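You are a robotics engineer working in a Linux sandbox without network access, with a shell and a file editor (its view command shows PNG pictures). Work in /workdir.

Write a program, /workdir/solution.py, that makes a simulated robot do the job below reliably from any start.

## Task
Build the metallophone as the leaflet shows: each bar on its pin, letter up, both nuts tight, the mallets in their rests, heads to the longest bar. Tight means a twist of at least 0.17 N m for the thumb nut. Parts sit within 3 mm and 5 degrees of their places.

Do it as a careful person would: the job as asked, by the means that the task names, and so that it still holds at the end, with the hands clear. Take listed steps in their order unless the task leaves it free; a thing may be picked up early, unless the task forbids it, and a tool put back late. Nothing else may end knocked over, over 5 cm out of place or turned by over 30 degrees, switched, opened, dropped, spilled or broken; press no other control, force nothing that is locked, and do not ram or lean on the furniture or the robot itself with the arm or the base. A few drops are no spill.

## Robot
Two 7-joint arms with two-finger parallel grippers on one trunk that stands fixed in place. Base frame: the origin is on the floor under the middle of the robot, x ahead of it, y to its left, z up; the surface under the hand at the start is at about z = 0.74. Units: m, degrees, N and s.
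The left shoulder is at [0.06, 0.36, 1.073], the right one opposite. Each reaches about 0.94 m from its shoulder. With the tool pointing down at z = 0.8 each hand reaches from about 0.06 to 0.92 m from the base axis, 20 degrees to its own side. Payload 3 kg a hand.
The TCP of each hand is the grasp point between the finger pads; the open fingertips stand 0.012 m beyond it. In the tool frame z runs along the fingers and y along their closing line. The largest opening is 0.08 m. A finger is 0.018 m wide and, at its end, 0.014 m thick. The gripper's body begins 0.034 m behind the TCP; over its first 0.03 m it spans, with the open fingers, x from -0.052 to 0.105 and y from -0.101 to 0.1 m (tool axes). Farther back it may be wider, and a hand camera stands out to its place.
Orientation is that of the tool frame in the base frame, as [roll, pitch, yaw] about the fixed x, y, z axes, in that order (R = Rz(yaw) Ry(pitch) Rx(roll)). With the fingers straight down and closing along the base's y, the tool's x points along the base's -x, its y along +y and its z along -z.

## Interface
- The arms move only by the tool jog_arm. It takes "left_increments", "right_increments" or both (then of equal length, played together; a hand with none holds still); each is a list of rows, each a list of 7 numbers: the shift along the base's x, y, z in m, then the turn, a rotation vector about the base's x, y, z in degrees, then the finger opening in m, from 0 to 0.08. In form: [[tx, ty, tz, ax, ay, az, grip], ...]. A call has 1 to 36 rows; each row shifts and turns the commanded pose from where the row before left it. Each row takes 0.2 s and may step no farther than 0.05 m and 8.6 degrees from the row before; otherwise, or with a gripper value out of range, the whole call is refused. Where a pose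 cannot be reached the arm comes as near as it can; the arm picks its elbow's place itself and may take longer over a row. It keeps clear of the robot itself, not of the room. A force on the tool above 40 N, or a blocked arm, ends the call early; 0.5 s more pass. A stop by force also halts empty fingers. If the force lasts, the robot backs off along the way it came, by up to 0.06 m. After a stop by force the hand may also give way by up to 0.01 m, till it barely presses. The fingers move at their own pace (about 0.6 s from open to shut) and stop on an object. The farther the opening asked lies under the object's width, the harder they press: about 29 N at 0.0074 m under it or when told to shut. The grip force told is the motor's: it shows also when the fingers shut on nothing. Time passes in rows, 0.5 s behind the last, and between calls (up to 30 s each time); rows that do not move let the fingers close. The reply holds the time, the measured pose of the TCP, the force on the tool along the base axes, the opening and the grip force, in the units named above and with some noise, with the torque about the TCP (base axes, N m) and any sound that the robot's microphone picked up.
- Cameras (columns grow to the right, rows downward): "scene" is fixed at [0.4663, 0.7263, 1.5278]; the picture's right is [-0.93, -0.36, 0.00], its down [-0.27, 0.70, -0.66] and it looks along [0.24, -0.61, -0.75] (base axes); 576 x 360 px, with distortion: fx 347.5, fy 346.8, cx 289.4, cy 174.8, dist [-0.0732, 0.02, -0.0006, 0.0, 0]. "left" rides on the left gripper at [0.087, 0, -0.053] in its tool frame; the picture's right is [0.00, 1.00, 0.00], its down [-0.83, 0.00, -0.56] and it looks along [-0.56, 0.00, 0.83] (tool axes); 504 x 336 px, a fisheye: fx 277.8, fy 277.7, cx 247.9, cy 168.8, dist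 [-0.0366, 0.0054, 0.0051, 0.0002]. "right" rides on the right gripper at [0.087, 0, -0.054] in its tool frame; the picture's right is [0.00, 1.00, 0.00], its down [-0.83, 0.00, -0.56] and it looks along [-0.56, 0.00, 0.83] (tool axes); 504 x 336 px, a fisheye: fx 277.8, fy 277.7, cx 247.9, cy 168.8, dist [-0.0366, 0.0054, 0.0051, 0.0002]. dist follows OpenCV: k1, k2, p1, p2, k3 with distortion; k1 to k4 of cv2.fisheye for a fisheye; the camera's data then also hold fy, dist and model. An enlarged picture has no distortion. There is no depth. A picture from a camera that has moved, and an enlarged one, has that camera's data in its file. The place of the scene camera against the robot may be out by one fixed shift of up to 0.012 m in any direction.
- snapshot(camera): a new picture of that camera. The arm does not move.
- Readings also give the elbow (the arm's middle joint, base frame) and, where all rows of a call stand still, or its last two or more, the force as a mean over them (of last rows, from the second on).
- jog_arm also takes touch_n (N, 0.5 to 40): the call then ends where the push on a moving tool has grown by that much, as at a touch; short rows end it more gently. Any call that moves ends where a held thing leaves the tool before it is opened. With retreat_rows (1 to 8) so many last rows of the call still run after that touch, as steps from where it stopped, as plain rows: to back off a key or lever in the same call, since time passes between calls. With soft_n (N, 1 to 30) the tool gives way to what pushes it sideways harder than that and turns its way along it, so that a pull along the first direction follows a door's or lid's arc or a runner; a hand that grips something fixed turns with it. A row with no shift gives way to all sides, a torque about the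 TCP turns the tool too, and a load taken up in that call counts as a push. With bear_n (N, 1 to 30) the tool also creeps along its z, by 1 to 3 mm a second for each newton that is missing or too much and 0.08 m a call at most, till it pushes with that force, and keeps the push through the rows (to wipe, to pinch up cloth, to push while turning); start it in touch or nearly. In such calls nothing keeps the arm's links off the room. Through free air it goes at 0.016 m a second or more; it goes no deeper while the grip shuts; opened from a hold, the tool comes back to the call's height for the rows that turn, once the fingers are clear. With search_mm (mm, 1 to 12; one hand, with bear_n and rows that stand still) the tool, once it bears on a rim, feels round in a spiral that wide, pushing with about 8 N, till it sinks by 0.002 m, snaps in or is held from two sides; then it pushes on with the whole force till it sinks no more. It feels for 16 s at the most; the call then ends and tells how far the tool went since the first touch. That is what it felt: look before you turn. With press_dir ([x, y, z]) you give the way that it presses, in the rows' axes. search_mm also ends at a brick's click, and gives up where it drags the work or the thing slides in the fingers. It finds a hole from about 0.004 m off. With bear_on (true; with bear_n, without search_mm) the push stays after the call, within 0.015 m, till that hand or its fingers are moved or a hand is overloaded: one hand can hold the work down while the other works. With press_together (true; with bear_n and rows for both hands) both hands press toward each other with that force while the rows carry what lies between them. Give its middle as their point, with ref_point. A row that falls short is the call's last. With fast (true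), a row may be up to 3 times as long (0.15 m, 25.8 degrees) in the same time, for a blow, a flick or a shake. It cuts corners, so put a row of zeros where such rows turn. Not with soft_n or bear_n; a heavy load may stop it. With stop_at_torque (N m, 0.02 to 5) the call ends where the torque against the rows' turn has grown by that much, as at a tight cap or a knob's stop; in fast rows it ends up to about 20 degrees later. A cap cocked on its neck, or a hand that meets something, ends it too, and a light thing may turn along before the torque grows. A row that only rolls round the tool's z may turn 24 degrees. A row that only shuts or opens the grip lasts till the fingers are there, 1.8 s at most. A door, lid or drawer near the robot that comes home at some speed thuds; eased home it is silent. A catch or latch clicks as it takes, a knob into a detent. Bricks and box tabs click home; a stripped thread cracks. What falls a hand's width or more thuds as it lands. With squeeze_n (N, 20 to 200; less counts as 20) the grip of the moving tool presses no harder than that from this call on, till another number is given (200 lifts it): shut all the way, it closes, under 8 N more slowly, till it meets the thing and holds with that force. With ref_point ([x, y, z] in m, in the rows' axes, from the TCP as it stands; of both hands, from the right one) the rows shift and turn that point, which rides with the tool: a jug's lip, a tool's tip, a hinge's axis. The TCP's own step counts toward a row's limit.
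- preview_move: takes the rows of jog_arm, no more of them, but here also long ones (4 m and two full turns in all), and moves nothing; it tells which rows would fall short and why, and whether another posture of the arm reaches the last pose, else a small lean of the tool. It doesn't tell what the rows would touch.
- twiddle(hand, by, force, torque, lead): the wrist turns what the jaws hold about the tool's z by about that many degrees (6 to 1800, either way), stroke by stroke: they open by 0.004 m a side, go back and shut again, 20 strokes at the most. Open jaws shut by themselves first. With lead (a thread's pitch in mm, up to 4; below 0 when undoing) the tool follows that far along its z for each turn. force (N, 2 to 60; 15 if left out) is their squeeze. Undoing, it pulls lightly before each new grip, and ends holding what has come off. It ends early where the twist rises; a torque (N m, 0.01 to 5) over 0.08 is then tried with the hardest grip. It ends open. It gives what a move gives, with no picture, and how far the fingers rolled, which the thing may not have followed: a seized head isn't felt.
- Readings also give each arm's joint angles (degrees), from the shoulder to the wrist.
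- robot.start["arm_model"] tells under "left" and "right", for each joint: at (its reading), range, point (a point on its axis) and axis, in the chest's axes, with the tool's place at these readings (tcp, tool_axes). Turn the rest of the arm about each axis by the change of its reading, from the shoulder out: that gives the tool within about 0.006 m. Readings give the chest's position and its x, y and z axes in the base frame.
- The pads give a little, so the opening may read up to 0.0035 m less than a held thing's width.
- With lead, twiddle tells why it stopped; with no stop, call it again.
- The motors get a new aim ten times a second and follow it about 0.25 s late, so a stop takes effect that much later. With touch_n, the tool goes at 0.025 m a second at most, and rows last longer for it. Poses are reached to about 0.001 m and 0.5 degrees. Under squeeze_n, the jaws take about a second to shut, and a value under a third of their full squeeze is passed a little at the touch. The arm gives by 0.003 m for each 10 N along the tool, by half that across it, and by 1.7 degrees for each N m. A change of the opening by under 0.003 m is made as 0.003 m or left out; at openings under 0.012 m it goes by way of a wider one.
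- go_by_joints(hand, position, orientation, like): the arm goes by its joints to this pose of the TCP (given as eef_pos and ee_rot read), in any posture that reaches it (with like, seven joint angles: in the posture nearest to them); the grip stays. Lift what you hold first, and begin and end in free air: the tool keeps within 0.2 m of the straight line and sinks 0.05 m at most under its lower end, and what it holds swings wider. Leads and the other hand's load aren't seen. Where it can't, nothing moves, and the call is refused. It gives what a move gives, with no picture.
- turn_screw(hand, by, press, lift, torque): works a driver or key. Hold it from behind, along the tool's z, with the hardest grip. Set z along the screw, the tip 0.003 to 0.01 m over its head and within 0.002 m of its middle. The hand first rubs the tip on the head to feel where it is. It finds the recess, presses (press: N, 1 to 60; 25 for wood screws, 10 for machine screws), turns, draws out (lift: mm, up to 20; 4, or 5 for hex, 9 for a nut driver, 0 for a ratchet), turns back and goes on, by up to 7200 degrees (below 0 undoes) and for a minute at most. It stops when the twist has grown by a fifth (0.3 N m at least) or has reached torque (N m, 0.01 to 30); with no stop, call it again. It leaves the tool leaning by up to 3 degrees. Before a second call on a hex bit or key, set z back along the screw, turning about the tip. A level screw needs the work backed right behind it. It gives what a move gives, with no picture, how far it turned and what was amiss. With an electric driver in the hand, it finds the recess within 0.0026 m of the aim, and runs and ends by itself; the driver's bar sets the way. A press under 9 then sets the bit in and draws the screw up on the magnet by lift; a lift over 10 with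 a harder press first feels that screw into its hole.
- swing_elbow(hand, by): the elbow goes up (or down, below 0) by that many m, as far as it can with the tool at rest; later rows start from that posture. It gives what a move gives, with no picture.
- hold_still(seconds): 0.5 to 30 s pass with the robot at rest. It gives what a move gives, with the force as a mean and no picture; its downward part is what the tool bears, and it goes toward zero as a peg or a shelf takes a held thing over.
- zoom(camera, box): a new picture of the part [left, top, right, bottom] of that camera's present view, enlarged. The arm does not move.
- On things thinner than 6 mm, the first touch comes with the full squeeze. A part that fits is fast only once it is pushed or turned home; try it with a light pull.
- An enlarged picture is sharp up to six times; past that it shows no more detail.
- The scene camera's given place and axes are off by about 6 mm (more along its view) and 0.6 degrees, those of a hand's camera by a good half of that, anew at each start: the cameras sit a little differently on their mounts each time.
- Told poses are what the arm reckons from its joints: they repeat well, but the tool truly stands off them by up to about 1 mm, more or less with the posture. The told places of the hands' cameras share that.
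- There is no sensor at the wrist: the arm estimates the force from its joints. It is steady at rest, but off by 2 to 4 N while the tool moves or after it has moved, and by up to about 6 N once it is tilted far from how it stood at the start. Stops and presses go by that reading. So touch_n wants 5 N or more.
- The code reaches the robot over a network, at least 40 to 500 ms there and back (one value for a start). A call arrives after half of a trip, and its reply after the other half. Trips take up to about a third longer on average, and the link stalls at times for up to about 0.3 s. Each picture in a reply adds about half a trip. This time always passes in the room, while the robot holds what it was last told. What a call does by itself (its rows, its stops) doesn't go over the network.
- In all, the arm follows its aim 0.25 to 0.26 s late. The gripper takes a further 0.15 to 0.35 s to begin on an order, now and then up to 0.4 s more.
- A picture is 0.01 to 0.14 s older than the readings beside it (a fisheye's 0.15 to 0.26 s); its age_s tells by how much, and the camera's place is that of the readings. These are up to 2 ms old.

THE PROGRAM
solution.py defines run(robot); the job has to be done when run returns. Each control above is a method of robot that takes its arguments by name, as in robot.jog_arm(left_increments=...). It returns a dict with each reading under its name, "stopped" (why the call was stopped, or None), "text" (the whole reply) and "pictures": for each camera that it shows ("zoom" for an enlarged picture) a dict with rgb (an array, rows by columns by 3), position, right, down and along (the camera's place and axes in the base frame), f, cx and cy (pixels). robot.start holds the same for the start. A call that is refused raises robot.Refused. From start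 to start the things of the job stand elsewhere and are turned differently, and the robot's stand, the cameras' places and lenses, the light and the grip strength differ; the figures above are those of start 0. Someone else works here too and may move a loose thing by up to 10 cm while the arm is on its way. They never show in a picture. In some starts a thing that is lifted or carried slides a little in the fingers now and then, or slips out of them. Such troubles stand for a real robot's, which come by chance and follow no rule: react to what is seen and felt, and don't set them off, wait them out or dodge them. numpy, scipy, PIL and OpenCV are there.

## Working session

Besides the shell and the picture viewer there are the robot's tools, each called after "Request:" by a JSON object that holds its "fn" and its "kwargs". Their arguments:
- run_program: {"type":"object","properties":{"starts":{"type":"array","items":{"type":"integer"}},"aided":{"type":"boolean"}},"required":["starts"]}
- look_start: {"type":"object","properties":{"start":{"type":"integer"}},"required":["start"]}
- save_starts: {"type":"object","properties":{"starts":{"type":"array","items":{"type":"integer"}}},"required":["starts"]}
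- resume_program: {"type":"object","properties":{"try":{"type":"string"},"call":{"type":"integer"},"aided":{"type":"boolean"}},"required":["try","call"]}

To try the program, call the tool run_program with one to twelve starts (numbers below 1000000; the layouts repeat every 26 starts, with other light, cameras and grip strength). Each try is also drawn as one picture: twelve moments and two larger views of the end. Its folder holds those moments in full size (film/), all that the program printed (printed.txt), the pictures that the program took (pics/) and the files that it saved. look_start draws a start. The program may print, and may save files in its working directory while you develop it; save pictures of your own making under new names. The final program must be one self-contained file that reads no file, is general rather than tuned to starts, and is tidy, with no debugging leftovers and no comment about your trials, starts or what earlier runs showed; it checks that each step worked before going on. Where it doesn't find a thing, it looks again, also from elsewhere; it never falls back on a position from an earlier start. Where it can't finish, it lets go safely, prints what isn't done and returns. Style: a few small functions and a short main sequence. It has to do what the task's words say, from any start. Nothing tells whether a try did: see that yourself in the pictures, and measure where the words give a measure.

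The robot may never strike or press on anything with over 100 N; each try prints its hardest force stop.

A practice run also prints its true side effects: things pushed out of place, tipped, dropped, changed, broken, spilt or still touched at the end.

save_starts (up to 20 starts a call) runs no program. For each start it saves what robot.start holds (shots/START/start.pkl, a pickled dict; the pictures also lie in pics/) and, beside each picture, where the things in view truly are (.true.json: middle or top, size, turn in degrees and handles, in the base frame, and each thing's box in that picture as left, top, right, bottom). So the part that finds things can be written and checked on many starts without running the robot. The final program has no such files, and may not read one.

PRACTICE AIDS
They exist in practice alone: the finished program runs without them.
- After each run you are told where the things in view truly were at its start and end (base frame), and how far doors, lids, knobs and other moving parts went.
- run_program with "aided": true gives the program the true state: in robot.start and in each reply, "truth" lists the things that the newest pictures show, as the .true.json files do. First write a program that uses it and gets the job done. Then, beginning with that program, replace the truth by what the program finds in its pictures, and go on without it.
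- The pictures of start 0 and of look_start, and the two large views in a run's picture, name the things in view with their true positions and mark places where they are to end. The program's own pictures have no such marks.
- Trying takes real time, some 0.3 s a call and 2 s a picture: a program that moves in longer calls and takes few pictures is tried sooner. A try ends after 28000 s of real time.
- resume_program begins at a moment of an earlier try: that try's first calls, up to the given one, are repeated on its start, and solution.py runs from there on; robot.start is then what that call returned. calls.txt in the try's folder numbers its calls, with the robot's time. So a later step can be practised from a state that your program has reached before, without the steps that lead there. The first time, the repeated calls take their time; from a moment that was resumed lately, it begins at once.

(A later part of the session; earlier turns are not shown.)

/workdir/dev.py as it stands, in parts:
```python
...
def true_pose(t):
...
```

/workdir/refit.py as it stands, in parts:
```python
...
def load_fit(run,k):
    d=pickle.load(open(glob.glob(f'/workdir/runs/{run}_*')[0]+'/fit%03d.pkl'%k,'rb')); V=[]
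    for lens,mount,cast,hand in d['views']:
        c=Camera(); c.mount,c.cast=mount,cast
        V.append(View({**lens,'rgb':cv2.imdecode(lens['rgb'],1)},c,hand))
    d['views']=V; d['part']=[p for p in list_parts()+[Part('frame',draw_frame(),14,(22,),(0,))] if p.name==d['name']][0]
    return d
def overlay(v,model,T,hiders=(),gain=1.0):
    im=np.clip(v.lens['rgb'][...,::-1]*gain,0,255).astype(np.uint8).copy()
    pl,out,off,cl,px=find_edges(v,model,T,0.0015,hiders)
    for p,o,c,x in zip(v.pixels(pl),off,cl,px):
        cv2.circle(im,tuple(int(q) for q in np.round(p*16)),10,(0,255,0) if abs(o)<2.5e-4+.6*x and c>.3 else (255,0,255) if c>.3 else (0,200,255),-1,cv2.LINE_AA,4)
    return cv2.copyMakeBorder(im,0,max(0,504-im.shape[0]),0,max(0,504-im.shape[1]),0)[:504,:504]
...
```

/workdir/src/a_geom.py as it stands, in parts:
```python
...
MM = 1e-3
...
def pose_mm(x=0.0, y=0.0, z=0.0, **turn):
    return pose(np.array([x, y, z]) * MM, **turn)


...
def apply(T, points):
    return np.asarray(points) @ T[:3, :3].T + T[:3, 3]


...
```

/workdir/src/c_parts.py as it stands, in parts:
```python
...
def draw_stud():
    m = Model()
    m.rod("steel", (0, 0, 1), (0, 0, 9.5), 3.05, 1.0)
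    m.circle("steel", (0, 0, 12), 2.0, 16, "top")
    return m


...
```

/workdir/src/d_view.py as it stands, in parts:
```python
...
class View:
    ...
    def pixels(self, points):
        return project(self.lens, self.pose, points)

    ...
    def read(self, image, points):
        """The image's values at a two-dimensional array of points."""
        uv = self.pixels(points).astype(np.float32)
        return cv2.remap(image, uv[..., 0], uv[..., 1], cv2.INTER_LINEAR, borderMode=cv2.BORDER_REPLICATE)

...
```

```bash
cd /workdir && cat src/f_find.py
```

```text
# ---------------------------------------------------------------- finding things

LOOSE = spread(8, (3, 3, 5))                    # how far a lying part may be from its guess
LEVEL = spread((5, 5, 0.3), (0.03, 0.03, 2))    # the frame stands flat on the table
HELD = [(2, spread((0.5, 0.5, 3), (0.5, 1, 0.5))), (6, spread((2, 1, 6), (1, 4, 1))), (14, spread((8, 2, 8), (3, 12, 3)))]


class Mishap(Exception):
    """A step went wrong in a way that another attempt may mend; `lost` has to be looked for first."""

    def __init__(self, reason, lost=None):
        super().__init__(reason)
        self.lost = lost


class Unfinished(Exception):
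    """A step can't be done."""


class Bench:
    """The arms, the frame and the parts."""

    def __init__(self, robot):
        self.arms = [Arm(robot, "left"), Arm(robot, "right")]
        self.frame, self.parts = Part("frame", draw_frame(), 14, (22,), (0, -19, 19)), list_parts()
        self.surroundings = []

    def use(self, arm):
        """Sends the other arm out of this one's way."""
        for other in self.arms:
            if other is not arm:
                other.park()
        return arm

    def solids(self, but=None):
        things = [p for p in [self.frame] + self.parts if p is not but and p.pose is not None]
        return [box for p in things for box in p.model.solids(p.pose)]

    def note(self, part, T):
        """Takes down a part's pose; what sits on the frame goes with it."""
        if part is self.frame and part.pose is not None:
            for other in self.parts:
                if other.seated:
                    other.pose = T @ inv(part.pose) @ other.pose
        part.pose = T


def measure(bench, part, views, reach, guess=None, slack=None):
    """Fits the part to the views; tells whether they show it there."""
    hiders = bench.solids(but=part)
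    slack = slack if slack is not None else LEVEL if part is bench.frame else LOOSE
    T = fit([(part.model, part.pose if guess is None else guess, slack)], views, reach, hiders)[0]
    sure = support(part.model, T, views, hiders)
    dbg_fit(part, views, T, part.pose if guess is None else guess, sure, hiders)  #dev
    if sure > part.sure:
        bench.note(part, T)
    return sure > part.sure


def lettering(bar, T, view):
    """How far the colours where the bar's letter belongs stand out from those of its plain middle."""
    end = -BARS[bar.name.split()[0]] / 2
    letter, plain = (view.read(view.rgb, apply(T, np.dstack([*np.mgrid[x - 5:x + 5, -6:7], np.full((10, 13), 6)]) * MM))
                     for x in (end + 15, end + 42))
    return np.linalg.norm(letter - np.median(plain, (0, 1)), axis=2).mean() / np.linalg.norm(np.median(plain, (0, 1)))


def recognise(bench, part, views, low=(0.52, -0.65), high=(1.0, 0.78), lifts=(0,)):
    """Searches the views for the part, lying about one of `lifts` (mm) higher than it does on a tray."""
    yaws = np.arange(0, 360 if part.kind == "mallet" else 180, {"nut": 180, "bar": 4}.get(part.kind, 1.5))
    heights = [TABLE] if part is bench.frame else TABLE + (np.array(lifts) + {"nut": 5, "mallet": 16}.get(part.kind, 11)) * MM
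    slack = LEVEL * (2, 2, 10, 1, 1, 2) if part is bench.frame else spread((10, 10, 5), (2, 2, 5)) * len(lifts)
    twins = [p.pose for p in bench.parts if p.name == part.name and p is not part and p.pose is not None]
    best = (part.sure + 0.15, None, None)
    for score, guess in [found for z in heights for found in search(part.model, views, low, high, z, yaws, 5)]:
        view = max(views, key=lambda v: v.shows(guess[:3, 3], 30) + unit(v.eye - guess[:3, 3])[2])
        for turn in (0, 180) if part is bench.frame else (0,):
            T = fit([(part.model, guess @ pose(yaw=turn), slack)], [view], 9)[0]
            merit = support(part.model, T, [view]) + min(score, 0.4)
            if merit > best[0] and score > 0.08 and all(np.linalg.norm((T - twin)[:3, 3]) > 0.018 for twin in twins):
                best = (merit, T, view)
    merit, T, view = best
    if T is not None and part.kind == "bar":
        T = max((T, T @ pose(yaw=180)), key=lambda way: lettering(part, way, view))
    log("recognise", part.name, round(merit, 2), T, *([round(lettering(part, w, view), 2) for w in (T, T @ pose(yaw=180))] if T is not None and part.kind == "bar" else []))  #dev
    if T is not None:
        bench.note(part, T)
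    return T is not None


def overview(bench, x=0.63):
    """Pictures of the whole table from above."""
    views = []
    for arm, ys in zip(bench.arms, ((0.48, 0.26, 0.05), (-0.36, -0.14))):
        bench.use(arm).grip(WIDE)
        for y in ys:
            arm.travel(pose((x, y, TABLE + 0.29), 180))
            views += arm.look()
    return views


def calibrate(bench, arm):
    """Learns how the hand's camera sits, from close looks at the nearest bars from four sides."""
    bars = [p for p in bench.parts if p.kind == "bar" and p.pose is not None]
    bars = sorted(bars, key=lambda p: np.linalg.norm(p.pose[:3, 3] - arm.shoulder))[:4]
    if not bars:
        return False
    middle, views = pose(bars[0].pose[:3, 3]), []
    straight = arm.heading(middle)[0] - wrap(arm.heading(middle)[0] - 180 + 45 * arm.sign)
    for turn, lean in ((-120, 0), (-40, -22), (60, 0), (130, -22)):
        bench.use(arm).travel(middle @ pose(yaw=straight + turn, pitch=lean) @ pose_mm(z=110))
        views += arm.look(middle[:3, 3], 0.15)
    for reach in (9, 2):
        poses = fit([(p.model, settled(p.pose), spread(8, (0.2, 0.2, 3))) for p in bars], views, reach, camera=arm.camera)
        for bar, T in zip(bars, poses):
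            bar.pose = T
    log("calibrate", arm.side, (gap(np.eye(4), arm.camera.mount) / spread(1, 1)).round(2), [round(support(bars[0].model, bars[0].pose, [v]), 2) for v in views], *[p.pose for p in bars])  #dev
    return all(support(bars[0].model, bars[0].pose, [view]) > bars[0].sure for view in views[::2])


def survey(bench):
    """Calibrates both cameras and finds everything; the room beside the far ends of the trays counts as taken."""
    todo = list(bench.arms)
    for _ in range(3):
        views = overview(bench)
        for arm in bench.arms:
            arm.camera.balance([view for view in views if view.camera is arm.camera])
        for bar in bench.parts[1:9]:
            recognise(bench, bar, views)
        todo = [arm for arm in todo if not calibrate(bench, arm)]
        if not todo:
            break
    else:
        raise Unfinished("the cameras could not be calibrated")
    for part in [bench.frame] + bench.parts:
        recognise(bench, part, views)
    for a, b in (bench.parts[10:12], bench.parts[12:14]):
        if a.pose is not None and b.pose is not None and a.pose[1, 3] < b.pose[1, 3]:
            a.pose, b.pose = b.pose, a.pose
    ys = [part.pose[1, 3] for part in bench.parts if part.pose is not None]
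    bench.surroundings = [(pose((1.3, y, TABLE)), np.array([0.49, 0.5, 0.15])) for y in (min(ys) - 0.535, max(ys) + 0.535)]


def look_at(bench, arm, point, height=0.1, size=0.12):
    """Takes pictures of a point from the nearest place that shows it well."""
    places = [pose((*point[:2], max(point[2] + height, TRAVEL)), yaw) @ pose_mm(back)
              for yaw in range(0, 360, 15) for back in np.array((0, 40, 80, 130)) + (height - 0.1) * 500]
    options = [(np.linalg.norm((T[:3, 3] - point)[:2]) * 3000 + abs(a.heading(T)[0] - a.heading(a.aim)[0]) + 300 * (a is not arm), i, a)
               for i, T in enumerate(places) for a in bench.arms if a.reaches(T)]
    if not options:
        return []
    _, i, arm = min(options, key=lambda option: option[0])
    bench.use(arm).opening = WIDE
    arm.travel(places[i])
    return arm.look(point, size)


def locate(bench, arm, part):
    """Looks for a part that isn't where it was: round that place first, then all over the table."""
    lifts = (0, 22, 44)
    if part.pose is not None:
        middle = part.pose[:3, 3]
        views = look_at(bench, arm, np.r_[middle[:2], TABLE], 0.26, 0.3)
        if views and recognise(bench, part, views[:1], middle[:2] - 0.14, middle[:2] + 0.14, lifts):
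            return
    for x in (0.63, 0.72):
        if recognise(bench, part, overview(bench, x), lifts=lifts):
            return
    raise Unfinished(f"the {part.name} is nowhere to be seen")
```

```bash
cd /workdir && cat src/g_job.py src/z_dev.py
```

```text
# ---------------------------------------------------------------- choosing a grasp

PLAY = 0.0055   # how much wider than a part the fingers come down, and open to let go


def crowding(T, opening, boxes):
    """How many points of a hand at T lie inside the boxes."""
    points = []
    for box, half in hand_boxes(T, opening):
        grid = np.meshgrid(*[np.linspace(-h, h, 2 + int(h / 0.004)) for h in half[:2]], [-half[2], 0.003 - half[2], 0])
        points.append(apply(box, np.stack(grid, -1).reshape(-1, 3)))
    points = np.vstack(points)
    return sum(np.all(np.abs(apply(inv(box), points)) < half, 1).sum() for box, half in boxes
               if np.linalg.norm(box[:3, 3] - T[:3, 3]) < np.linalg.norm(half) + 0.15)


def lowest_release(part, T, boxes):
    """How far over T the hand has to stay for its fingers to clear the boxes, shut and open."""
    for drop in np.linspace(0.013, 0, 27):
        if any(crowding(raised(T, drop - 0.001), part.width + more, boxes) for more in (0, PLAY)):
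            break
    return drop


def grasps(part):
    """Ways to hold the part, as (cost, the hand's pose in the part's axes)."""
    line = pose_mm(0, WALL_Y, yaw=WALL_YAW) if part.kind == "frame" else np.eye(4)
    turns, leans = (part.turns, (0,)) if part.kind == "nut" else ((0, 180), (0, 12, 22, 30, -12, -22))
    for (i, x), (j, tips), turn, lean in product(enumerate(part.holds), enumerate(part.tips), turns, leans):
        z = tips + 12 * np.cos(np.radians(lean)) + 7 * abs(np.sin(np.radians(lean)))
        cost = 14 * i + 50 * j + max(lean, -1.5 * lean) + 60 * (part.kind == "bar" and turn != 0)
        yield cost, line @ pose_mm(x, 0, z, yaw=turn, pitch=-lean)


def choose(bench, part, goals, failed=()):
    """The best (arm, grasp, goal) among the goals (cost, pose); hand poses that have failed come last."""
    here, options = settled(part.pose), []
    for arm, (cost, grasp) in product(bench.arms, grasps(part)):
        start = here @ grasp
        if arm.reaches(start) and arm.reaches(raised(start, 0.06)):
            cost += 100 * sum(np.linalg.norm(gap(start, T) / spread(8, 20)) < 1 for T in failed)
            cost += 30 * abs(start[1, 1]) * (part.kind == "nut")        # along a tray there is more room than across it
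            for extra, goal in goals:
                if arm.reaches(goal @ grasp):
                    (a, wrist_a), (b, wrist_b) = arm.heading(start), arm.heading(goal @ grasp)
                    options.append((cost + extra + abs(a - b) / 20 + max(wrist_a, wrist_b) / 50, arm, grasp, goal))
    if not options:
        raise Unfinished(f"the {part.name} is out of reach")
    floor = np.clip(here[2, 3] - 0.004 * (part.kind == "mallet"), TABLE - 0.002, TABLE + 0.0055)
    boxes = bench.solids(but=part) + bench.surroundings + [(pose((0.8, 0, floor - 0.5)), np.array([1, 1, 0.5]))]
    best = (np.inf,)
    for cost, arm, grasp, goal in sorted(options, key=lambda option: option[0]):
        if cost >= best[0]:
            break
        hits = crowding(here @ grasp, part.width + PLAY, boxes) + crowding(raised(goal @ grasp, 0.0125), part.width, boxes)
        best = min(best, (cost + 150 * np.log1p(hits), arm, grasp, goal), key=lambda option: option[0])
    log("choose", part.name, round(best[0]), best[1].side, best[2], best[3])  #dev
    return best[1:]


# ---------------------------------------------------------------- handling a part

def focus(part, T, hand):
    """Where to look closely: at the part, between the fingers and the camera."""
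    return T[:3, 3] if part.kind == "nut" else apply(hand, (0.04, 0, hand[:3, 2] @ (T - hand)[:3, 3]))


def pick(bench, arm, part, grasp):
    """Looks at the part while coming down and grips it; gives its pose in the hand."""
    views = [view for x in part.sights for view in look_at(bench, arm, apply(part.pose, (x * MM, 0, 0)), size=0.08)]
    bench.use(arm)
    for height, arm.opening, reaches in ((0.07, WIDE, (6, 20)), (0.028, part.width + 0.03, (2, 6))):
        hand = settled(part.pose) @ grasp
        arm.travel(raised(hand, height))
        latest = arm.look(focus(part, part.pose, hand), 0.12)
        views += latest
        if not (any(measure(bench, part, views, reach) for reach in reaches)
                and support(part.model, part.pose, latest, bench.solids(but=part)) > part.sure - 0.1):
            raise Mishap("it isn't where it was", part)
    hand = settled(part.pose) @ grasp
    arm.grip(part.width + PLAY)
    arm.feel(hand, 0.005)
    if arm.at[2, 3] > hand[2, 3] + 0.001:
        log("blocked", (gap(hand, arm.at) / spread(1, 1)).round(1), arm.force)  #dev
        if (inv(settled(part.pose)) @ arm.at)[2, 3] > (part.tips[-1] + 14) * MM:
            raise Mishap("the fingers met something", part)
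        arm.move(raised(hand, arm.at[2, 3] + 0.001 - hand[2, 3]))
    arm.grip(0)
    log("gripped", arm.width, inv(arm.at) @ part.pose, (gap(hand, arm.at) / spread(1, 1)).round(1), arm.force)  #dev
    check_grip(arm, part)
    held, planned = inv(arm.at) @ part.pose, inv(grasp)
    return pose((held - planned)[:3, 3] * (1, 0, 1)) @ planned


def check_grip(arm, part):
    if abs(arm.width - part.width) > 0.004:
        raise Mishap("it isn't in the fingers", part)


def check_hold(bench, arm, part, held):
    """Looks at the held part; gives its pose in the hand and the pictures."""
    check_grip(arm, part)
    views = arm.look(focus(part, arm.at @ held, arm.at), 0.12)
    if not any(measure(bench, part, views, reach, arm.at @ held, slack) for reach, slack in HELD):
        raise Mishap("it has moved in the fingers", part)
    log("held", inv(arm.at) @ part.pose)  #dev
    return inv(arm.at) @ part.pose, views


def anchor(bench, part, views):
    """The frame's pose as far as this part goes: bars go by the pin rail, and nuts by their stud."""
    if not any(measure(bench, bench.frame, views, reach) for reach in (2, 6)):
        raise Mishap("the frame isn't where it was", bench.frame)
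    frame, rail = bench.frame.pose, bench.parts[0]
    if part.kind == "bar" and measure(bench, rail, views, 1.4, slack=spread((1, 1, 0.1), (0.03, 0.03, 0.1))):
        return rail.pose @ inv(rail.seat)
    if part.kind == "nut":
        guess = (draw_stud(), frame @ part.seat, spread((0.7, 0.7, 0.05), 0.01))
        stud = fit([guess], views, 1.4, part.model.solids(part.pose))[0]
        log("stud", gap(frame @ part.seat, stud)[:3] * 1000)  #dev
        return stud @ inv(part.seat)
    return frame


def miss(part, goal):
    """How far off, sideways, the part would come down where it matters."""
    xs = {"rail": (-STUD_X, STUD_X), "strip": (-STUD_X, STUD_X), "mallet": (-50, 85), "nut": (0,)}.get(part.kind, (0, 35))
    points = np.outer(xs, (MM, 0, 0))
    return np.linalg.norm((apply(part.pose, points) - apply(goal, points))[:, :2], axis=1).max()


def carry(arm, part, goal):
    arm.move(raised(arm.aim, 0.02), 0.01)
    check_grip(arm, part)
    arm.travel(goal)


def line_up(bench, arm, part, held, place):
    """Brings the held part over its seat by eye; gives its pose in the hand and the seat's pose."""
    for attempt in range(5):
        held, views = check_hold(bench, arm, part, held)
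        goal = anchor(bench, part, views) @ place
        log("align", round(miss(part, goal) * 1000, 2), (gap(goal, part.pose) / spread(1, 1)).round(2))  #dev
        if attempt and miss(part, goal) < (0.6 + 0.15 * attempt) * MM:
            break
        if attempt:
            arm.move(raised(arm.aim, 0.006))
        arm.move(raised(goal @ inv(held), part.hover))
    return held, goal


def insert(bench, arm, part, held, place):
    """Lowers the held part onto its seat, or as near over it as the fingers can go."""
    for attempt in range(4):
        held, goal = line_up(bench, arm, part, held, place)
        hand = goal @ inv(held)
        drop = lowest_release(part, hand, bench.solids(but=part))
        if part.kind in ("rail", "strip"):
            arm.stir(raised(hand, 0.07 - place[2, 3]), (2 + 0.7 * attempt) * MM)
        if part.kind not in ("rail", "strip") or arm.at[2, 3] < hand[2, 3] + 0.073 - place[2, 3]:
            arm.feel(raised(hand, drop))
        after, _ = check_hold(bench, arm, part, held)
        log("lowered", round(drop * 1000, 1), (gap(goal, part.pose) / spread(1, 1)).round(2), arm.force)  #dev
        if part.pose[2, 3] < goal[2, 3] + drop + 0.003 and tilt_of(inv(held) @ after) < 3:
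            return
        held = after
        arm.move(raised(hand, part.hover + 0.012), 0.005)
    raise Mishap("it won't go onto its seat", part)


def set_down(arm, part, hand):
    """Lowers the held part till it stands, with the hand at about this pose."""
    arm.travel(raised(hand, 0.02))
    arm.feel(hand)
    let_go(arm, part)


def let_go(arm, part):
    arm.grip(part.width + PLAY)
    arm.move(raised(arm.aim, 0.035), 0.01)


def inspect(bench, arm, part):
    """Looks where a part has come to lie."""
    arm.opening = WIDE
    arm.move(raised(arm.aim, 0.025))
    views = arm.look(focus(part, part.pose, raised(arm.at, -0.06)), 0.14)
    for x in part.sights:
        views += look_at(bench, arm, apply(part.pose, (x * MM, 0, 0)))
    if part is not bench.frame:
        measure(bench, bench.frame, views, 2)
    if not any(measure(bench, part, views, reach) for reach in (2, 9)):
        raise Mishap("it isn't where it was put", part)


def in_place(bench, part):
    """Whether the part lies on its seat; if so it goes with the frame from now on."""
    seat = bench.frame.pose @ part.seat
    part.pose = min((part.pose @ pose(yaw=turn) for turn in part.turns), key=lambda T: np.linalg.norm(gap(seat, T)[3:]))
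    off = np.abs(gap(seat, part.pose) / spread(1, 1))
    log("offset", part.name, (gap(seat, part.pose) / spread(1, 1)).round(2))  #dev
    angle = max(off[3:5] if part.kind == "nut" else off[4:])
    part.seated = np.hypot(*off[:2]) < (1.8 if part.kind == "mallet" else 3) and off[2] < 3 and angle < 4
    return part.seated


def recover(bench, arm, part, origin, mishap):
    """Puts back what the hand still holds, and looks for what has gone astray."""
    log("MISHAP", part.name, mishap)  #dev
    if arm.opening == 0 and arm.width > 0.003:
        part.pose = origin[0]
        arm.move(raised(arm.aim, 0.02), 0.01)
        set_down(arm, part, origin[1])
    else:
        arm.move(raised(arm.aim, 0.04), 0.01)
    if mishap.lost:
        locate(bench, arm, mishap.lost)


# ---------------------------------------------------------------- the job

def bring_frame_near(bench):
    """Sets the frame between the trays, studs to the back, where both hands reach it."""
    frame = bench.frame
    if frame.pose is None:
        locate(bench, bench.arms[0], frame)
    ys = np.array([p.pose[1, 3] for p in bench.parts if p.kind == "bar" and p.pose is not None])
    goal = pose((0.68, (ys[ys > frame.pose[1, 3]].min() + ys[ys < frame.pose[1, 3]].max()) / 2, TABLE), -90)
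    for _ in range(5):
        if np.linalg.norm(gap(goal, frame.pose) / spread(12, 4)) < 1:
            return
        arm, grasp, _ = choose(bench, frame, [(0, goal)])
        origin = frame.pose, frame.pose @ grasp
        try:
            hand = goal @ inv(pick(bench, arm, frame, grasp))
            arm.move(raised(arm.aim, 0.032), 0.01)
            check_grip(arm, frame)
            arm.move(raised(hand, 0.032), 0.02)
            check_grip(arm, frame)
            arm.move(hand, 0.004, touch_n=16)
            let_go(arm, frame)
            frame.pose = goal
            inspect(bench, arm, frame)
        except Mishap as mishap:
            recover(bench, arm, frame, origin, mishap)


def install(bench, part):
    """Brings a part onto its seat, by way of its rest where it has to change hands."""
    failed = []
    for _ in range(10):
        if part.pose is None:
            locate(bench, bench.arms[0], part)
        frame = bench.frame.pose
        places = [(0, part.seat)] + [(45, part.rest)] * int(np.linalg.norm((frame @ part.rest - part.pose)[:2, 3]) > 0.03)
        arm, grasp, goal = choose(bench, part, [(cost, frame @ T @ pose(yaw=turn)) for cost, T in places for turn in part.turns], failed)
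        place, origin = inv(frame) @ goal, (part.pose, settled(part.pose) @ grasp)
        try:
            held = pick(bench, arm, part, grasp)
            origin = part.pose, arm.at
            if np.allclose(place[:3, 3], part.seat[:3, 3]):
                carry(arm, part, raised(goal @ inv(held), part.hover + 0.014))
                if part.kind == "nut":
                    screw_on(bench, arm, part, held, place)
                else:
                    insert(bench, arm, part, held, place)
                let_go(arm, part)
            else:
                carry(arm, part, raised(goal @ inv(held), 0.03))
                set_down(arm, part, goal @ inv(check_hold(bench, arm, part, held)[0]))
            part.pose = bench.frame.pose @ place
            inspect(bench, arm, part)
            if in_place(bench, part):
                return
        except Mishap as mishap:
            failed.append(origin[1])
            recover(bench, arm, part, origin, mishap)
    raise Unfinished(f"the {part.name} isn't in its place")


def screw_on(bench, arm, nut, held, place):
    held, goal = line_up(bench, arm, nut, held, place)
    dbg_checkpoint(bench, held=held, goal=goal, side=arm.side)  #dev
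    raise Unfinished("nut")  #dev


def run(robot):
    bench = Bench(robot)
    try:
        survey(bench)
        bring_frame_near(bench)
        for part in bench.parts:
            if not part.seated:
                install(bench, part)
    except Unfinished as reason:
        print("Not done:", reason)


import os, pickle, time
_D = dict(t=0, n=0, k=0, truth=[], t0=time.time())
def _fmt(a):
    if isinstance(a, np.ndarray) and a.shape == (4, 4):
        e = Rotation.from_matrix(a[:3, :3]).as_euler("xyz", degrees=True)
        return "[%.1f %.1f %.1f|%.1f %.1f %.1f]" % (*(a[:3, 3] * 1000), *e)
    if isinstance(a, np.ndarray): return "(" + " ".join("%g" % round(float(v), 2) for v in a.ravel()) + ")"
    if isinstance(a, list): return "[" + " ".join(map(_fmt, a)) + "]"
    return str(a)
def log(*a):
    with open("log.txt", "a") as f: f.write("%d t%.0f " % (_D["n"], _D["t"]) + " ".join(map(_fmt, a)) + "\n")
def dbg_err(part, T):
    c = apply(T, (0, 0, dict(bar=3, frame=44.5, rail=16.5, strip=5, nut=6.5, mallet=0)[part.kind] * MM))
    near = [t for t in _D["truth"] if part.kind in t["name"] and "tray" not in t["name"] and (part.kind != "bar" or part.name.split()[0] in t["name"])]
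    if not near: return ""
    t = min(near, key=lambda t: np.linalg.norm(c - t["centre"]))
    return "err " + _fmt(((c - t["centre"]) * 1000).round(1)) + " tilt %s" % t.get("tilt")
def dbg_fit(part, views, T, guess, sure, hiders):
    _D["k"] += 1
    log("  fit#%d" % _D["k"], part.name, round(sure, 2), T, "d", (gap(guess, T) / spread(1, 1)).round(1), dbg_err(part, T))
    ims = []
    for v in views[-2:]:
        im = np.ascontiguousarray(v.lens["rgb"][..., ::-1]).copy()
        pl, out, off, cl, px = find_edges(v, part.model, T, 0.0015, hiders)
        for p, o, c, x in zip(v.pixels(pl), off, cl, px):
            cv2.circle(im, tuple(int(q) for q in np.round(p * 16)), 12, (0, 255, 0) if abs(o) < 2.5e-4 + .6 * x and c > .3 else (255, 0, 255), -1, cv2.LINE_AA, 4)
        ims.append(cv2.copyMakeBorder(im, 0, max(0, 504 - im.shape[0]), 0, max(0, 504 - im.shape[1]), 0)[:504, :504])
    cv2.imwrite("fit%03d.jpg" % _D["k"], np.hstack(ims))
    if _D["truth"]:
        pickle.dump(dict(name=part.name, T=T, guess=guess, hiders=hiders, truth=_D["truth"], views=[({**v.lens, "rgb": cv2.imencode(".png", v.lens["rgb"])[1]}, v.camera.mount, v.camera.cast, v.hand) for v in views]), open("fit%03d.pkl" % _D["k"], "wb"))
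class _Spy:
    def __init__(s, r): s.r = r; s.start = r.start; s.Refused = r.Refused
    def __getattr__(s, name):
        def call(**k):
            out = getattr(s.r, name)(**k); _D["n"] += 1; _D["t"] = out.get("time_s", _D["t"])
            if name == "snapshot" and out.get("truth"): _D["truth"] = out["truth"]
            if out.get("stopped"): log("STOP", name, out["stopped"][:90 if "as much as was asked" in out["stopped"] else 300])
            rest = [l for l in out.get("text", "").split("\n") if not l.startswith(("chest", "left_", "right_", "time_s", "left joints", "right joints", "stopped", "truth")) and l.strip()]
            if rest and name not in ("snapshot", "zoom"): log("TEXT", name, " / ".join(rest)[:500])
            return out
        return call
def dbg_checkpoint(bench, **more):
    state = dict(n=_D["n"], k=_D["k"], more=more, surroundings=bench.surroundings, parts=[(p.pose, p.seated) for p in [bench.frame] + bench.parts],
                 arms=[{**{k: v for k, v in vars(a).items() if k not in ("robot", "camera")}, "cam": vars(a.camera)} for a in bench.arms])
    pickle.dump(state, open("ck%d.pkl" % _D["n"], "wb")); log("CHECKPOINT", _D["n"])
def dbg_restore(robot, path):
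    import types
    state = pickle.load(open(path, "rb"))
    bench = _Bench(types.SimpleNamespace(start=pickle.load(open("/workdir/shots/0/start.pkl", "rb"))))
    for a, d in zip(bench.arms, state["arms"]):
        vars(a.camera).update(d.pop("cam")); vars(a).update(d); a.robot = _Spy(robot)
    for p, (p.pose, p.seated) in zip([bench.frame] + bench.parts, state["parts"]): pass
    bench.surroundings = state["surroundings"]; _D.update(n=state["n"], k=state["k"], more=state["more"])
    return bench
_Bench, _run, _install = Bench, run, install
def install(bench, part):
    log("=====", part.name); dbg_checkpoint(bench); _install(bench, part)
def run(robot):
    global Bench, survey, bring_frame_near
    if "RESUME" in globals():
        Bench = lambda r: dbg_restore(r, RESUME); survey = bring_frame_near = lambda b: None
    else: Bench = lambda r: _Bench(_Spy(r))
    _run(robot); log("END real", round(time.time() - _D["t0"]))
```

```bash
cd /workdir && ls runs | tail -8; ls runs/020_*/ | head -50; tail -40 runs/020_*/log.txt; ls tmp pics | head -80
```

```text
013_start19
014_start19
015_start19
016_start19
017_start19
018_start19
019_start19
020_start19
calls.txt
ck447.pkl
ck498.pkl
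ck518.pkl
film
film.png
fit120.jpg
fit120.pkl
fit121.jpg
fit121.pkl
fit122.jpg
fit122.pkl
fit123.jpg
fit123.pkl
fit124.jpg
fit124.pkl
fit125.jpg
fit125.pkl
fit126.jpg
fit126.pkl
fit127.jpg
fit127.pkl
fit128.jpg
fit128.pkl
fit129.jpg
fit129.pkl
fit130.jpg
fit130.pkl
fit131.jpg
fit131.pkl
fit132.jpg
fit132.pkl
fit133.jpg
fit133.pkl
fit134.jpg
fit134.pkl
fit135.jpg
fit135.pkl
fit136.jpg
fit136.pkl
log.txt
pics
printed.txt
solution.py
462 t707   fit#121 keeper strip 0.67 [752.7 -289.7 754.3|-0.4 -0.1 0.4] d (-1.2 -0.3 -0.6 -1 -0.7 -0.1) err (-0.3 0.3 0.3) tilt 0
464 t711 STOP jog_arm stopped in row 8 (right hand): the force on the tool changed by as much as was asked; the 
464 t711 blocked (-0.8 0.1 6 -0.2 -0.2 0.1) (1.3 1.6 0.9)
466 t713 gripped 0.0171 [-60.4 0.6 -13.0|-0.2 -0.0 179.9] (0.4 -0.5 6.9 0.2 0.1 0.1) (1.1 0.2 -0.1)
472 t721   fit#122 keeper strip 0.7 [753.2 77.5 849.8|-0.1 0.3 89.4] d (0 0.3 1.1 -0 0.4 -0.1) err (-0.8 -0.4 6.8) tilt 4
472 t721 held [-60.4 -0.3 -11.9|-0.0 0.4 179.9]
472 t721   fit#123 frame 0.6 [680.8 78.6 739.8|0.0 -0.0 -90.6] d (-0.2 -1 0.1 0 -0 -0.1) err (0.8 1.6 0.3) tilt 0
472 t721 align 0.61 (-0.25 -0.37 43 -0.13 0.29 0.07)
475 t723   fit#124 keeper strip 0.7 [753.2 78.7 834.6|-0.0 -0.5 89.4] d (0 -0.3 -0.2 0 -0.4 -0) err (0.2 -0.3 3.6) tilt 1
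475 t723 held [-60.4 -0.0 -12.2|-0.0 0.0 179.9]
475 t723   fit#125 frame 0.7 [681.2 78.3 739.8|0.0 -0.0 -90.6] d (0.3 0.4 0 0 -0 0) err (1.2 1.3 0.3) tilt 0
475 t723 align 1.21 (1.18 0 27.73 0.01 -0.5 0.06)
479 t725   fit#126 keeper strip 0.76 [753.7 77.0 835.3|0.0 -0.5 89.3] d (0 -0.1 -0.3 0 -0.1 -0.1) err (-0.3 -0.1 3.3) tilt 1
479 t725 held [-60.4 0.1 -12.4|0.0 -0.1 179.8]
479 t725   fit#127 frame 0.69 [681.1 78.4 739.9|0.0 -0.0 -90.7] d (-0.1 -0.1 0.1 -0 -0 -0.1) err (1.1 1.4 0.4) tilt 0
479 t725 align 0.87 (-0.53 -0.59 28.35 0.02 -0.54 0.04)
486 t757   fit#128 keeper strip 0.9 [753.4 77.4 806.4|0.0 -0.0 89.4] d (0 -0.2 -2 0 -0.1 0.1) err (0.4 -0.6 -0.6) tilt 0
486 t757 held [-60.4 0.3 -14.5|0.0 -0.2 179.9]
486 t757 lowered 0.0 (-0.16 -0.32 -0.53 0.06 -0.05 0.14) (-0.7 0.7 5)
498 t773   fit#129 frame 0.57 [681.3 78.2 740.0|0.0 -0.0 -90.4] d (0.2 0.2 0.1 -0 -0 0.3) err (1.3 1.2 0.5) tilt 0
498 t773   fit#130 keeper strip 0.69 [753.9 77.3 805.3|-0.0 0.9 89.6] d (-0.3 -0.7 -1.6 -0 0.9 0.3) err (0.9 -0.7 -1.7) tilt 0
498 t773 offset keeper strip (0.46 0.54 -1.7 0.02 -0.91 -0.02)
498 t773 ===== thumb nut
498 t773 CHECKPOINT 498
498 t773 choose thumb nut 1 left [0.0 0.0 13.5|0.0 0.0 90.0] [754.5 247.7 817.0|-0.0 -0.0 -0.4]
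502 t779   fit#131 thumb nut 0.8 [608.1 485.9 743.5|-0.8 0.4 -0.0] d (-0 5.6 -0.8 -0.8 0.4 -0) err (-0.9 -1 -1) tilt 0
507 t783   fit#132 thumb nut 0.83 [608.1 486.7 744.5|-0.2 0.0 0.0] d (0.1 0.8 1 0.6 -0.3 0) err (-0.8 -0.3 0) tilt 0
510 t789 gripped 0.0239 [-0.3 0.3 -13.7|-0.2 -0.2 -90.1] (0.3 -0.4 0.2 0.2 0 0.1) (1.9 1.3 0.9)
515 t795   fit#133 thumb nut 0.77 [753.8 246.8 852.5|0.1 -0.7 -0.4] d (-0.6 0 -0.7 -0 -0.5 -0) err (-0.2 -0.2 -1) tilt 0
515 t795 held [-0.3 0.6 -14.4|-0.0 -0.5 -90.0]
515 t795   fit#134 frame 0.49 [681.8 79.3 740.0|0.0 -0.0 -90.0] d (-1.1 0.5 -0 0 -0 0.4) err (1.8 2.3 0.5) tilt 0
515 t795 stud (-0.01 -0.54 0)
515 t795 align 2.51 (0.54 -2.46 35.55 0.08 -0.72 -0.39)
518 t796   fit#135 thumb nut 0.78 [753.7 249.8 839.6|-0.1 -0.1 -0.4] d (0.1 -0.1 0.3 0 0.2 0) err (-0.3 -0.2 -0.9) tilt 0
518 t796 held [-0.3 0.5 -14.1|0.0 -0.4 -90.0]
518 t796   fit#136 frame 0.52 [682.6 79.4 740.0|0.0 -0.0 -89.9] d (-0.2 0.8 0 0 -0 0.2) err (2.6 2.4 0.5) tilt 0
518 t796 stud (0.02 -0.65 0)
518 t796 align 0.26 (0.13 0.23 22.6 -0.07 -0.06 -0.54)
518 t796 CHECKPOINT 518
518 t796 END real 77
pics:

tmp:
a.png
b.png
c.png
cal19.npy
cols.pkl
dims.pkl
e1.py
m.png
sc0.png
sc18.png
sc9.png
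sol_013.py
```

```bash
cd /workdir && cat show.py refit.py t_rec.py t_sup.py dev.py
```

```text
import sys,glob,cv2,numpy as np
d=glob.glob(f'/workdir/runs/{sys.argv[1]}_*')[0]; ims=[]
for k in sys.argv[2:]:
    im=cv2.imread(f'{d}/fit{int(k.rstrip("wz")):03d}.jpg')
    im=im[:,-504:] if k.endswith('z') else im[:,:504] if k.endswith('w') else im
    cv2.putText(im:=im.copy(),k,(4,495),0,0.7,(255,255,0),2); ims+= [im[:,i:i+504] for i in range(0,im.shape[1],504)]
while len(ims)%3 and len(ims)>3: ims.append(ims[0]*0)
cv2.imwrite('/workdir/tmp/m.png',np.vstack([np.hstack(ims[i:i+3]) for i in range(0,len(ims),3)]))
from dev import *
import dev
def load_fit(run,k):
    d=pickle.load(open(glob.glob(f'/workdir/runs/{run}_*')[0]+'/fit%03d.pkl'%k,'rb')); V=[]
    for lens,mount,cast,hand in d['views']:
        c=Camera(); c.mount,c.cast=mount,cast
        V.append(View({**lens,'rgb':cv2.imdecode(lens['rgb'],1)},c,hand))
    d['views']=V; d['part']=[p for p in list_parts()+[Part('frame',draw_frame(),14,(22,),(0,))] if p.name==d['name']][0]
    return d
def overlay(v,model,T,hiders=(),gain=1.0):
    im=np.clip(v.lens['rgb'][...,::-1]*gain,0,255).astype(np.uint8).copy()
    pl,out,off,cl,px=find_edges(v,model,T,0.0015,hiders)
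    for p,o,c,x in zip(v.pixels(pl),off,cl,px):
        cv2.circle(im,tuple(int(q) for q in np.round(p*16)),10,(0,255,0) if abs(o)<2.5e-4+.6*x and c>.3 else (255,0,255) if c>.3 else (0,200,255),-1,cv2.LINE_AA,4)
    return cv2.copyMakeBorder(im,0,max(0,504-im.shape[0]),0,max(0,504-im.shape[1]),0)[:504,:504]
def sheet(ims,n=3):
    ims=list(ims)
    while len(ims)%n and len(ims)>n: ims.append(ims[0]*0)
    cv2.imwrite('/workdir/tmp/m.png',np.vstack([np.hstack(ims[i:i+n]) for i in range(0,len(ims),n)]))
if __name__=='__main__':
    d=load_fit(sys.argv[1],int(sys.argv[2])); print([round(support(d['part'].model,d['T'],[v],d['hiders']),2) for v in d['views']])
    sheet(overlay(v,d['part'].model,d['T'],d['hiders'],1.3) for v in d['views'][-6:])
from t_search import *
import dev,types
for run in sorted(glob.glob('runs/01[123]_start*'))+sys.argv[1:]:
    i=int(run.split('start')[1]); V=views_of(run) if int(run[5:8])<13 else overview_of(run)
    s=pickle.load(open(f'shots/{i%26}/start.pkl','rb')); b=Bench(types.SimpleNamespace(start=s)); T=[true_pose(t) for t in truth(i%26)]; out=[]
    for p in [b.frame]+b.parts:
        L=[]; dev.log=lambda *a: L.append(a[2])
        recognise(b,p,V); k=p.name.split()[0] if p.kind=='bar' else p.kind
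        e='--' if p.pose is None else '%.0f'%(1000*min(np.linalg.norm((G-p.pose)[:2,3]) for n,G in T if n==k))
        out.append(f'{k[:3]} {L[0]:.2f}/{e}')
    print(i,' '.join(out))
from refit import *
import collections
rng=np.random.default_rng(0); R=collections.defaultdict(lambda:([],[]))
for f in sorted(glob.glob('runs/01[89]*/fit*.pkl')):
    run,k=f.split('/')[1][:3],int(f[-7:-4]); d=load_fit(run,k); p=d['part']
    if p.kind=='bar' and k%3: continue
    dev._D['truth']=d['truth']; e=dev.dbg_err(p,d['T'])
    if not e or max(abs(float(x)) for x in e.split('(')[1].split(')')[0].split())>2.2: continue
    V=d['views'][-2:]
    R[p.kind][0].append(support(p.model,d['T'],V,d['hiders']))
    a=rng.uniform(0,6.28); r=rng.uniform(15,60)
    W=fit([(p.model,d['T']@pose_mm(r*np.cos(a),r*np.sin(a),yaw=rng.normal()*4),LEVEL if p.kind=='frame' else LOOSE)],V,6,d['hiders'])[0]
    if abs(gap(d['T'],W)[1])>.004: R[p.kind][1].append(support(p.model,W,V,d['hiders']))
for k,(g,b) in R.items(): print(k,len(g),'good',np.sort(g)[:6].round(2),'median %.2f'%np.median(g),'bad',np.sort(b)[::-1][:6].round(2))
import glob,os,json,pickle,sys
exec(''.join(open(f).read() for f in sorted(glob.glob('/workdir/src/[a-z]_*.py'))))
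from truth import truth
from mont import mont
def true_pose(t):
    n=t['name']; c=np.array(t['centre'],float); y=t['yaw']
    if 'bar' in n: return n.split()[0],pose(c-[0,0,.003],y+90)
    if 'frame' in n: return 'frame',pose(c-[0,0,.0445],y)
    if 'rail' in n: return 'rail',pose(c-[0,0,.0165],y)
    if 'strip' in n: return 'strip',pose(c-[0,0,.005],y)
    if 'nut' in n: return 'nut',pose(c-[0,0,.0065],0)
    if 'mallet' in n: return 'mallet',pose(c,y+180)
    return 'tray',pose(c,y)
MODELS=dict(frame=draw_frame(),rail=draw_rail(),strip=draw_strip(),nut=draw_nut(),mallet=draw_mallet(),**{c:draw_bar(c) for c in BARS})
def load_pic(path):
    d=json.load(open(path[:-4]+'.json')); d['rgb']=cv2.imread(path)[...,::-1].copy()
    return d
def overview_of(run,first=0):
    cams=dict(left=Camera(),right=Camera()); V=[]
    for f in [f for f in sorted(glob.glob(run+'/pics/*_left.png')+glob.glob(run+'/pics/*_right.png')) if '000_' not in f][first:first+5]:
        p=load_pic(f); side='left' if 'left' in f else 'right'
        hand=told_pose(p)@inv(pose((.087,0,.053))@np.r_[np.c_[np.array([[0,-1,0],[-.83,0,.56],[-.56,0,-.83]]).T,[0,0,0]],[[0,0,0,1]]])
        V.append(View(p,cams[side],hand_boxes(hand,.08)[:5]))
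    for c in cams.values(): c.balance([v for v in V if v.camera is c])
    return V
```

View /workdir/start0/pics/000_scene.png

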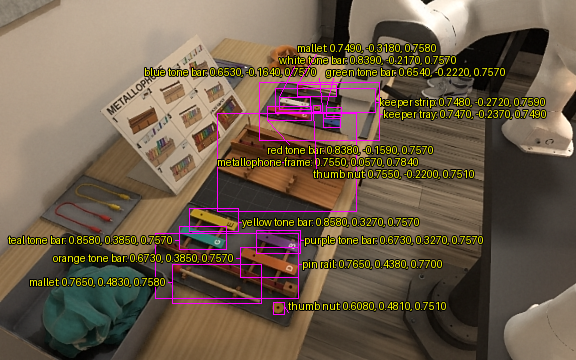

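```bash
cd /workdir && cat runs/020_*/printed.txt | head; cat runs/018_*/printed.txt | head; tail -30 runs/020_*/calls.txt | cut -c1-200; python3 show.py 020 133 134 135 136
```

```text
Not done: nut
Not done: the white bar isn't in its place
489 761.6 s jog_arm
490 761.7 s snapshot
491 761.9 s zoom
492 763.7 s jog_arm
493 763.8 s snapshot
494 764.0 s zoom
495 768.8 s jog_arm
496 773.0 s jog_arm
497 773.1 s snapshot
498 773.2 s zoom
499 778.0 s jog_arm
500 779.2 s jog_arm
501 779.3 s snapshot
502 779.4 s zoom
503 780.8 s jog_arm
504 781.8 s jog_arm
505 783.4 s jog_arm
506 783.5 s snapshot
507 783.6 s zoom
508 785.0 s jog_arm
509 787.4 s jog_arm
510 788.6 s jog_arm
511 790.0 s jog_arm
512 791.6 s jog_arm
513 794.6 s jog_arm
514 794.7 s snapshot
515 794.8 s zoom
516 796.2 s jog_arm
517 796.3 s snapshot
518 796.4 s zoom
```

View /workdir/tmp/m.png

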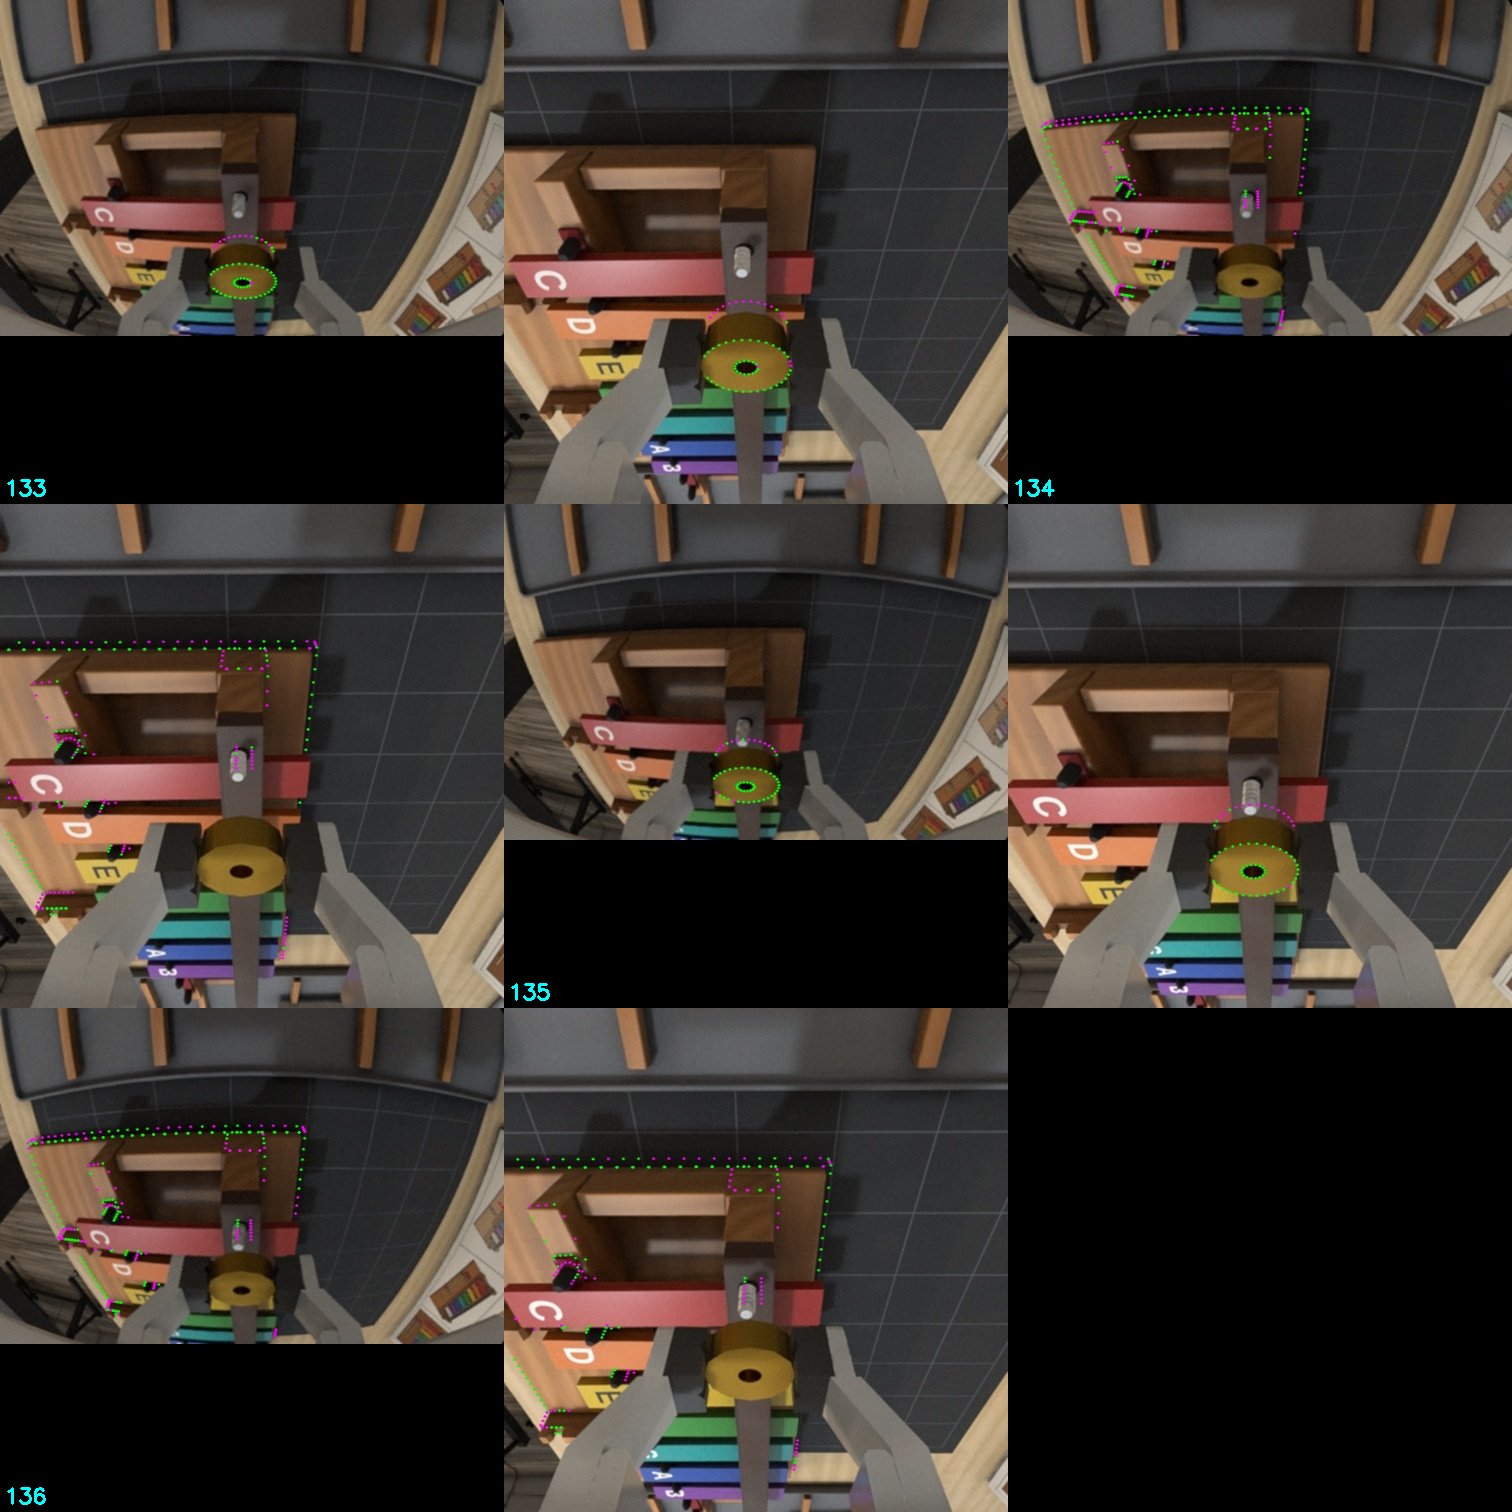

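```bash
cd /workdir && cat > t_stud.py <<'EOF'
from refit import *
for k in (134,136):
    d=load_fit('020',k); V=d['views']
    t=[t for t in d['truth'] if 'frame' in t['name']][0]; F=true_pose(t)[1]
    S=F@pose_mm(-170,72,77)
    for v in V[1:]:
        for p in ((0,0,12),(0,0,6),(2,0,6),(0,2,6),(0,-2,6),(8,0,0),(-8,0,0),(0,7,0)):
            print(k,p,v.read(v.tints,apply(S,np.array([[p]])*MM))[0,0].round(2)-v.camera.cast.round(2))
    m=draw_stud()
    ims=[]
    im=overlay(V[1],m,S,gain=1.2); c=V[1].pixels(S[:3,3]).astype(int)
    ims.append(cv2.resize(im[c[1]-45:c[1]+55,c[0]-50:c[0]+50],(504,504),interpolation=cv2.INTER_CUBIC))
    cv2.imwrite(f'tmp/s{k}.png',ims[0])
cv2.imwrite('tmp/m.png',np.hstack([cv2.imread(f'tmp/s{k}.png') for k in (134,136)]))
EOF
python3 t_stud.py
```

```text
134 (0, 0, 12) [-0.02       -0.02        5.27000017]
134 (0, 0, 6) [ 0.05       -0.09        4.81000013]
134 (2, 0, 6) [ 0.05      -0.09       4.7999999]
134 (0, 2, 6) [ 0.07       -0.1         4.79000015]
134 (0, -2, 6) [ 0.08      -0.11       4.7999999]
134 (8, 0, 0) [ 0.05       -0.08        4.83000011]
134 (-8, 0, 0) [ 0.11       -0.08        4.31999989]
134 (0, 7, 0) [ 0.12       -0.07        4.29000015]
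136 (0, 0, 12) [-0.01       -0.03        5.25000019]
136 (0, 0, 6) [ 0.06       -0.09        4.66000004]
136 (2, 0, 6) [ 0.05       -0.1         4.79000015]
136 (0, 2, 6) [ 0.05       -0.1         4.71999998]
136 (0, -2, 6) [ 0.11       -0.13        4.87000008]
136 (8, 0, 0) [ 0.05       -0.09        4.77000017]
136 (-8, 0, 0) [ 0.11       -0.06        4.31000013]
136 (0, 7, 0) [ 0.13       -0.08        4.25999994]
```

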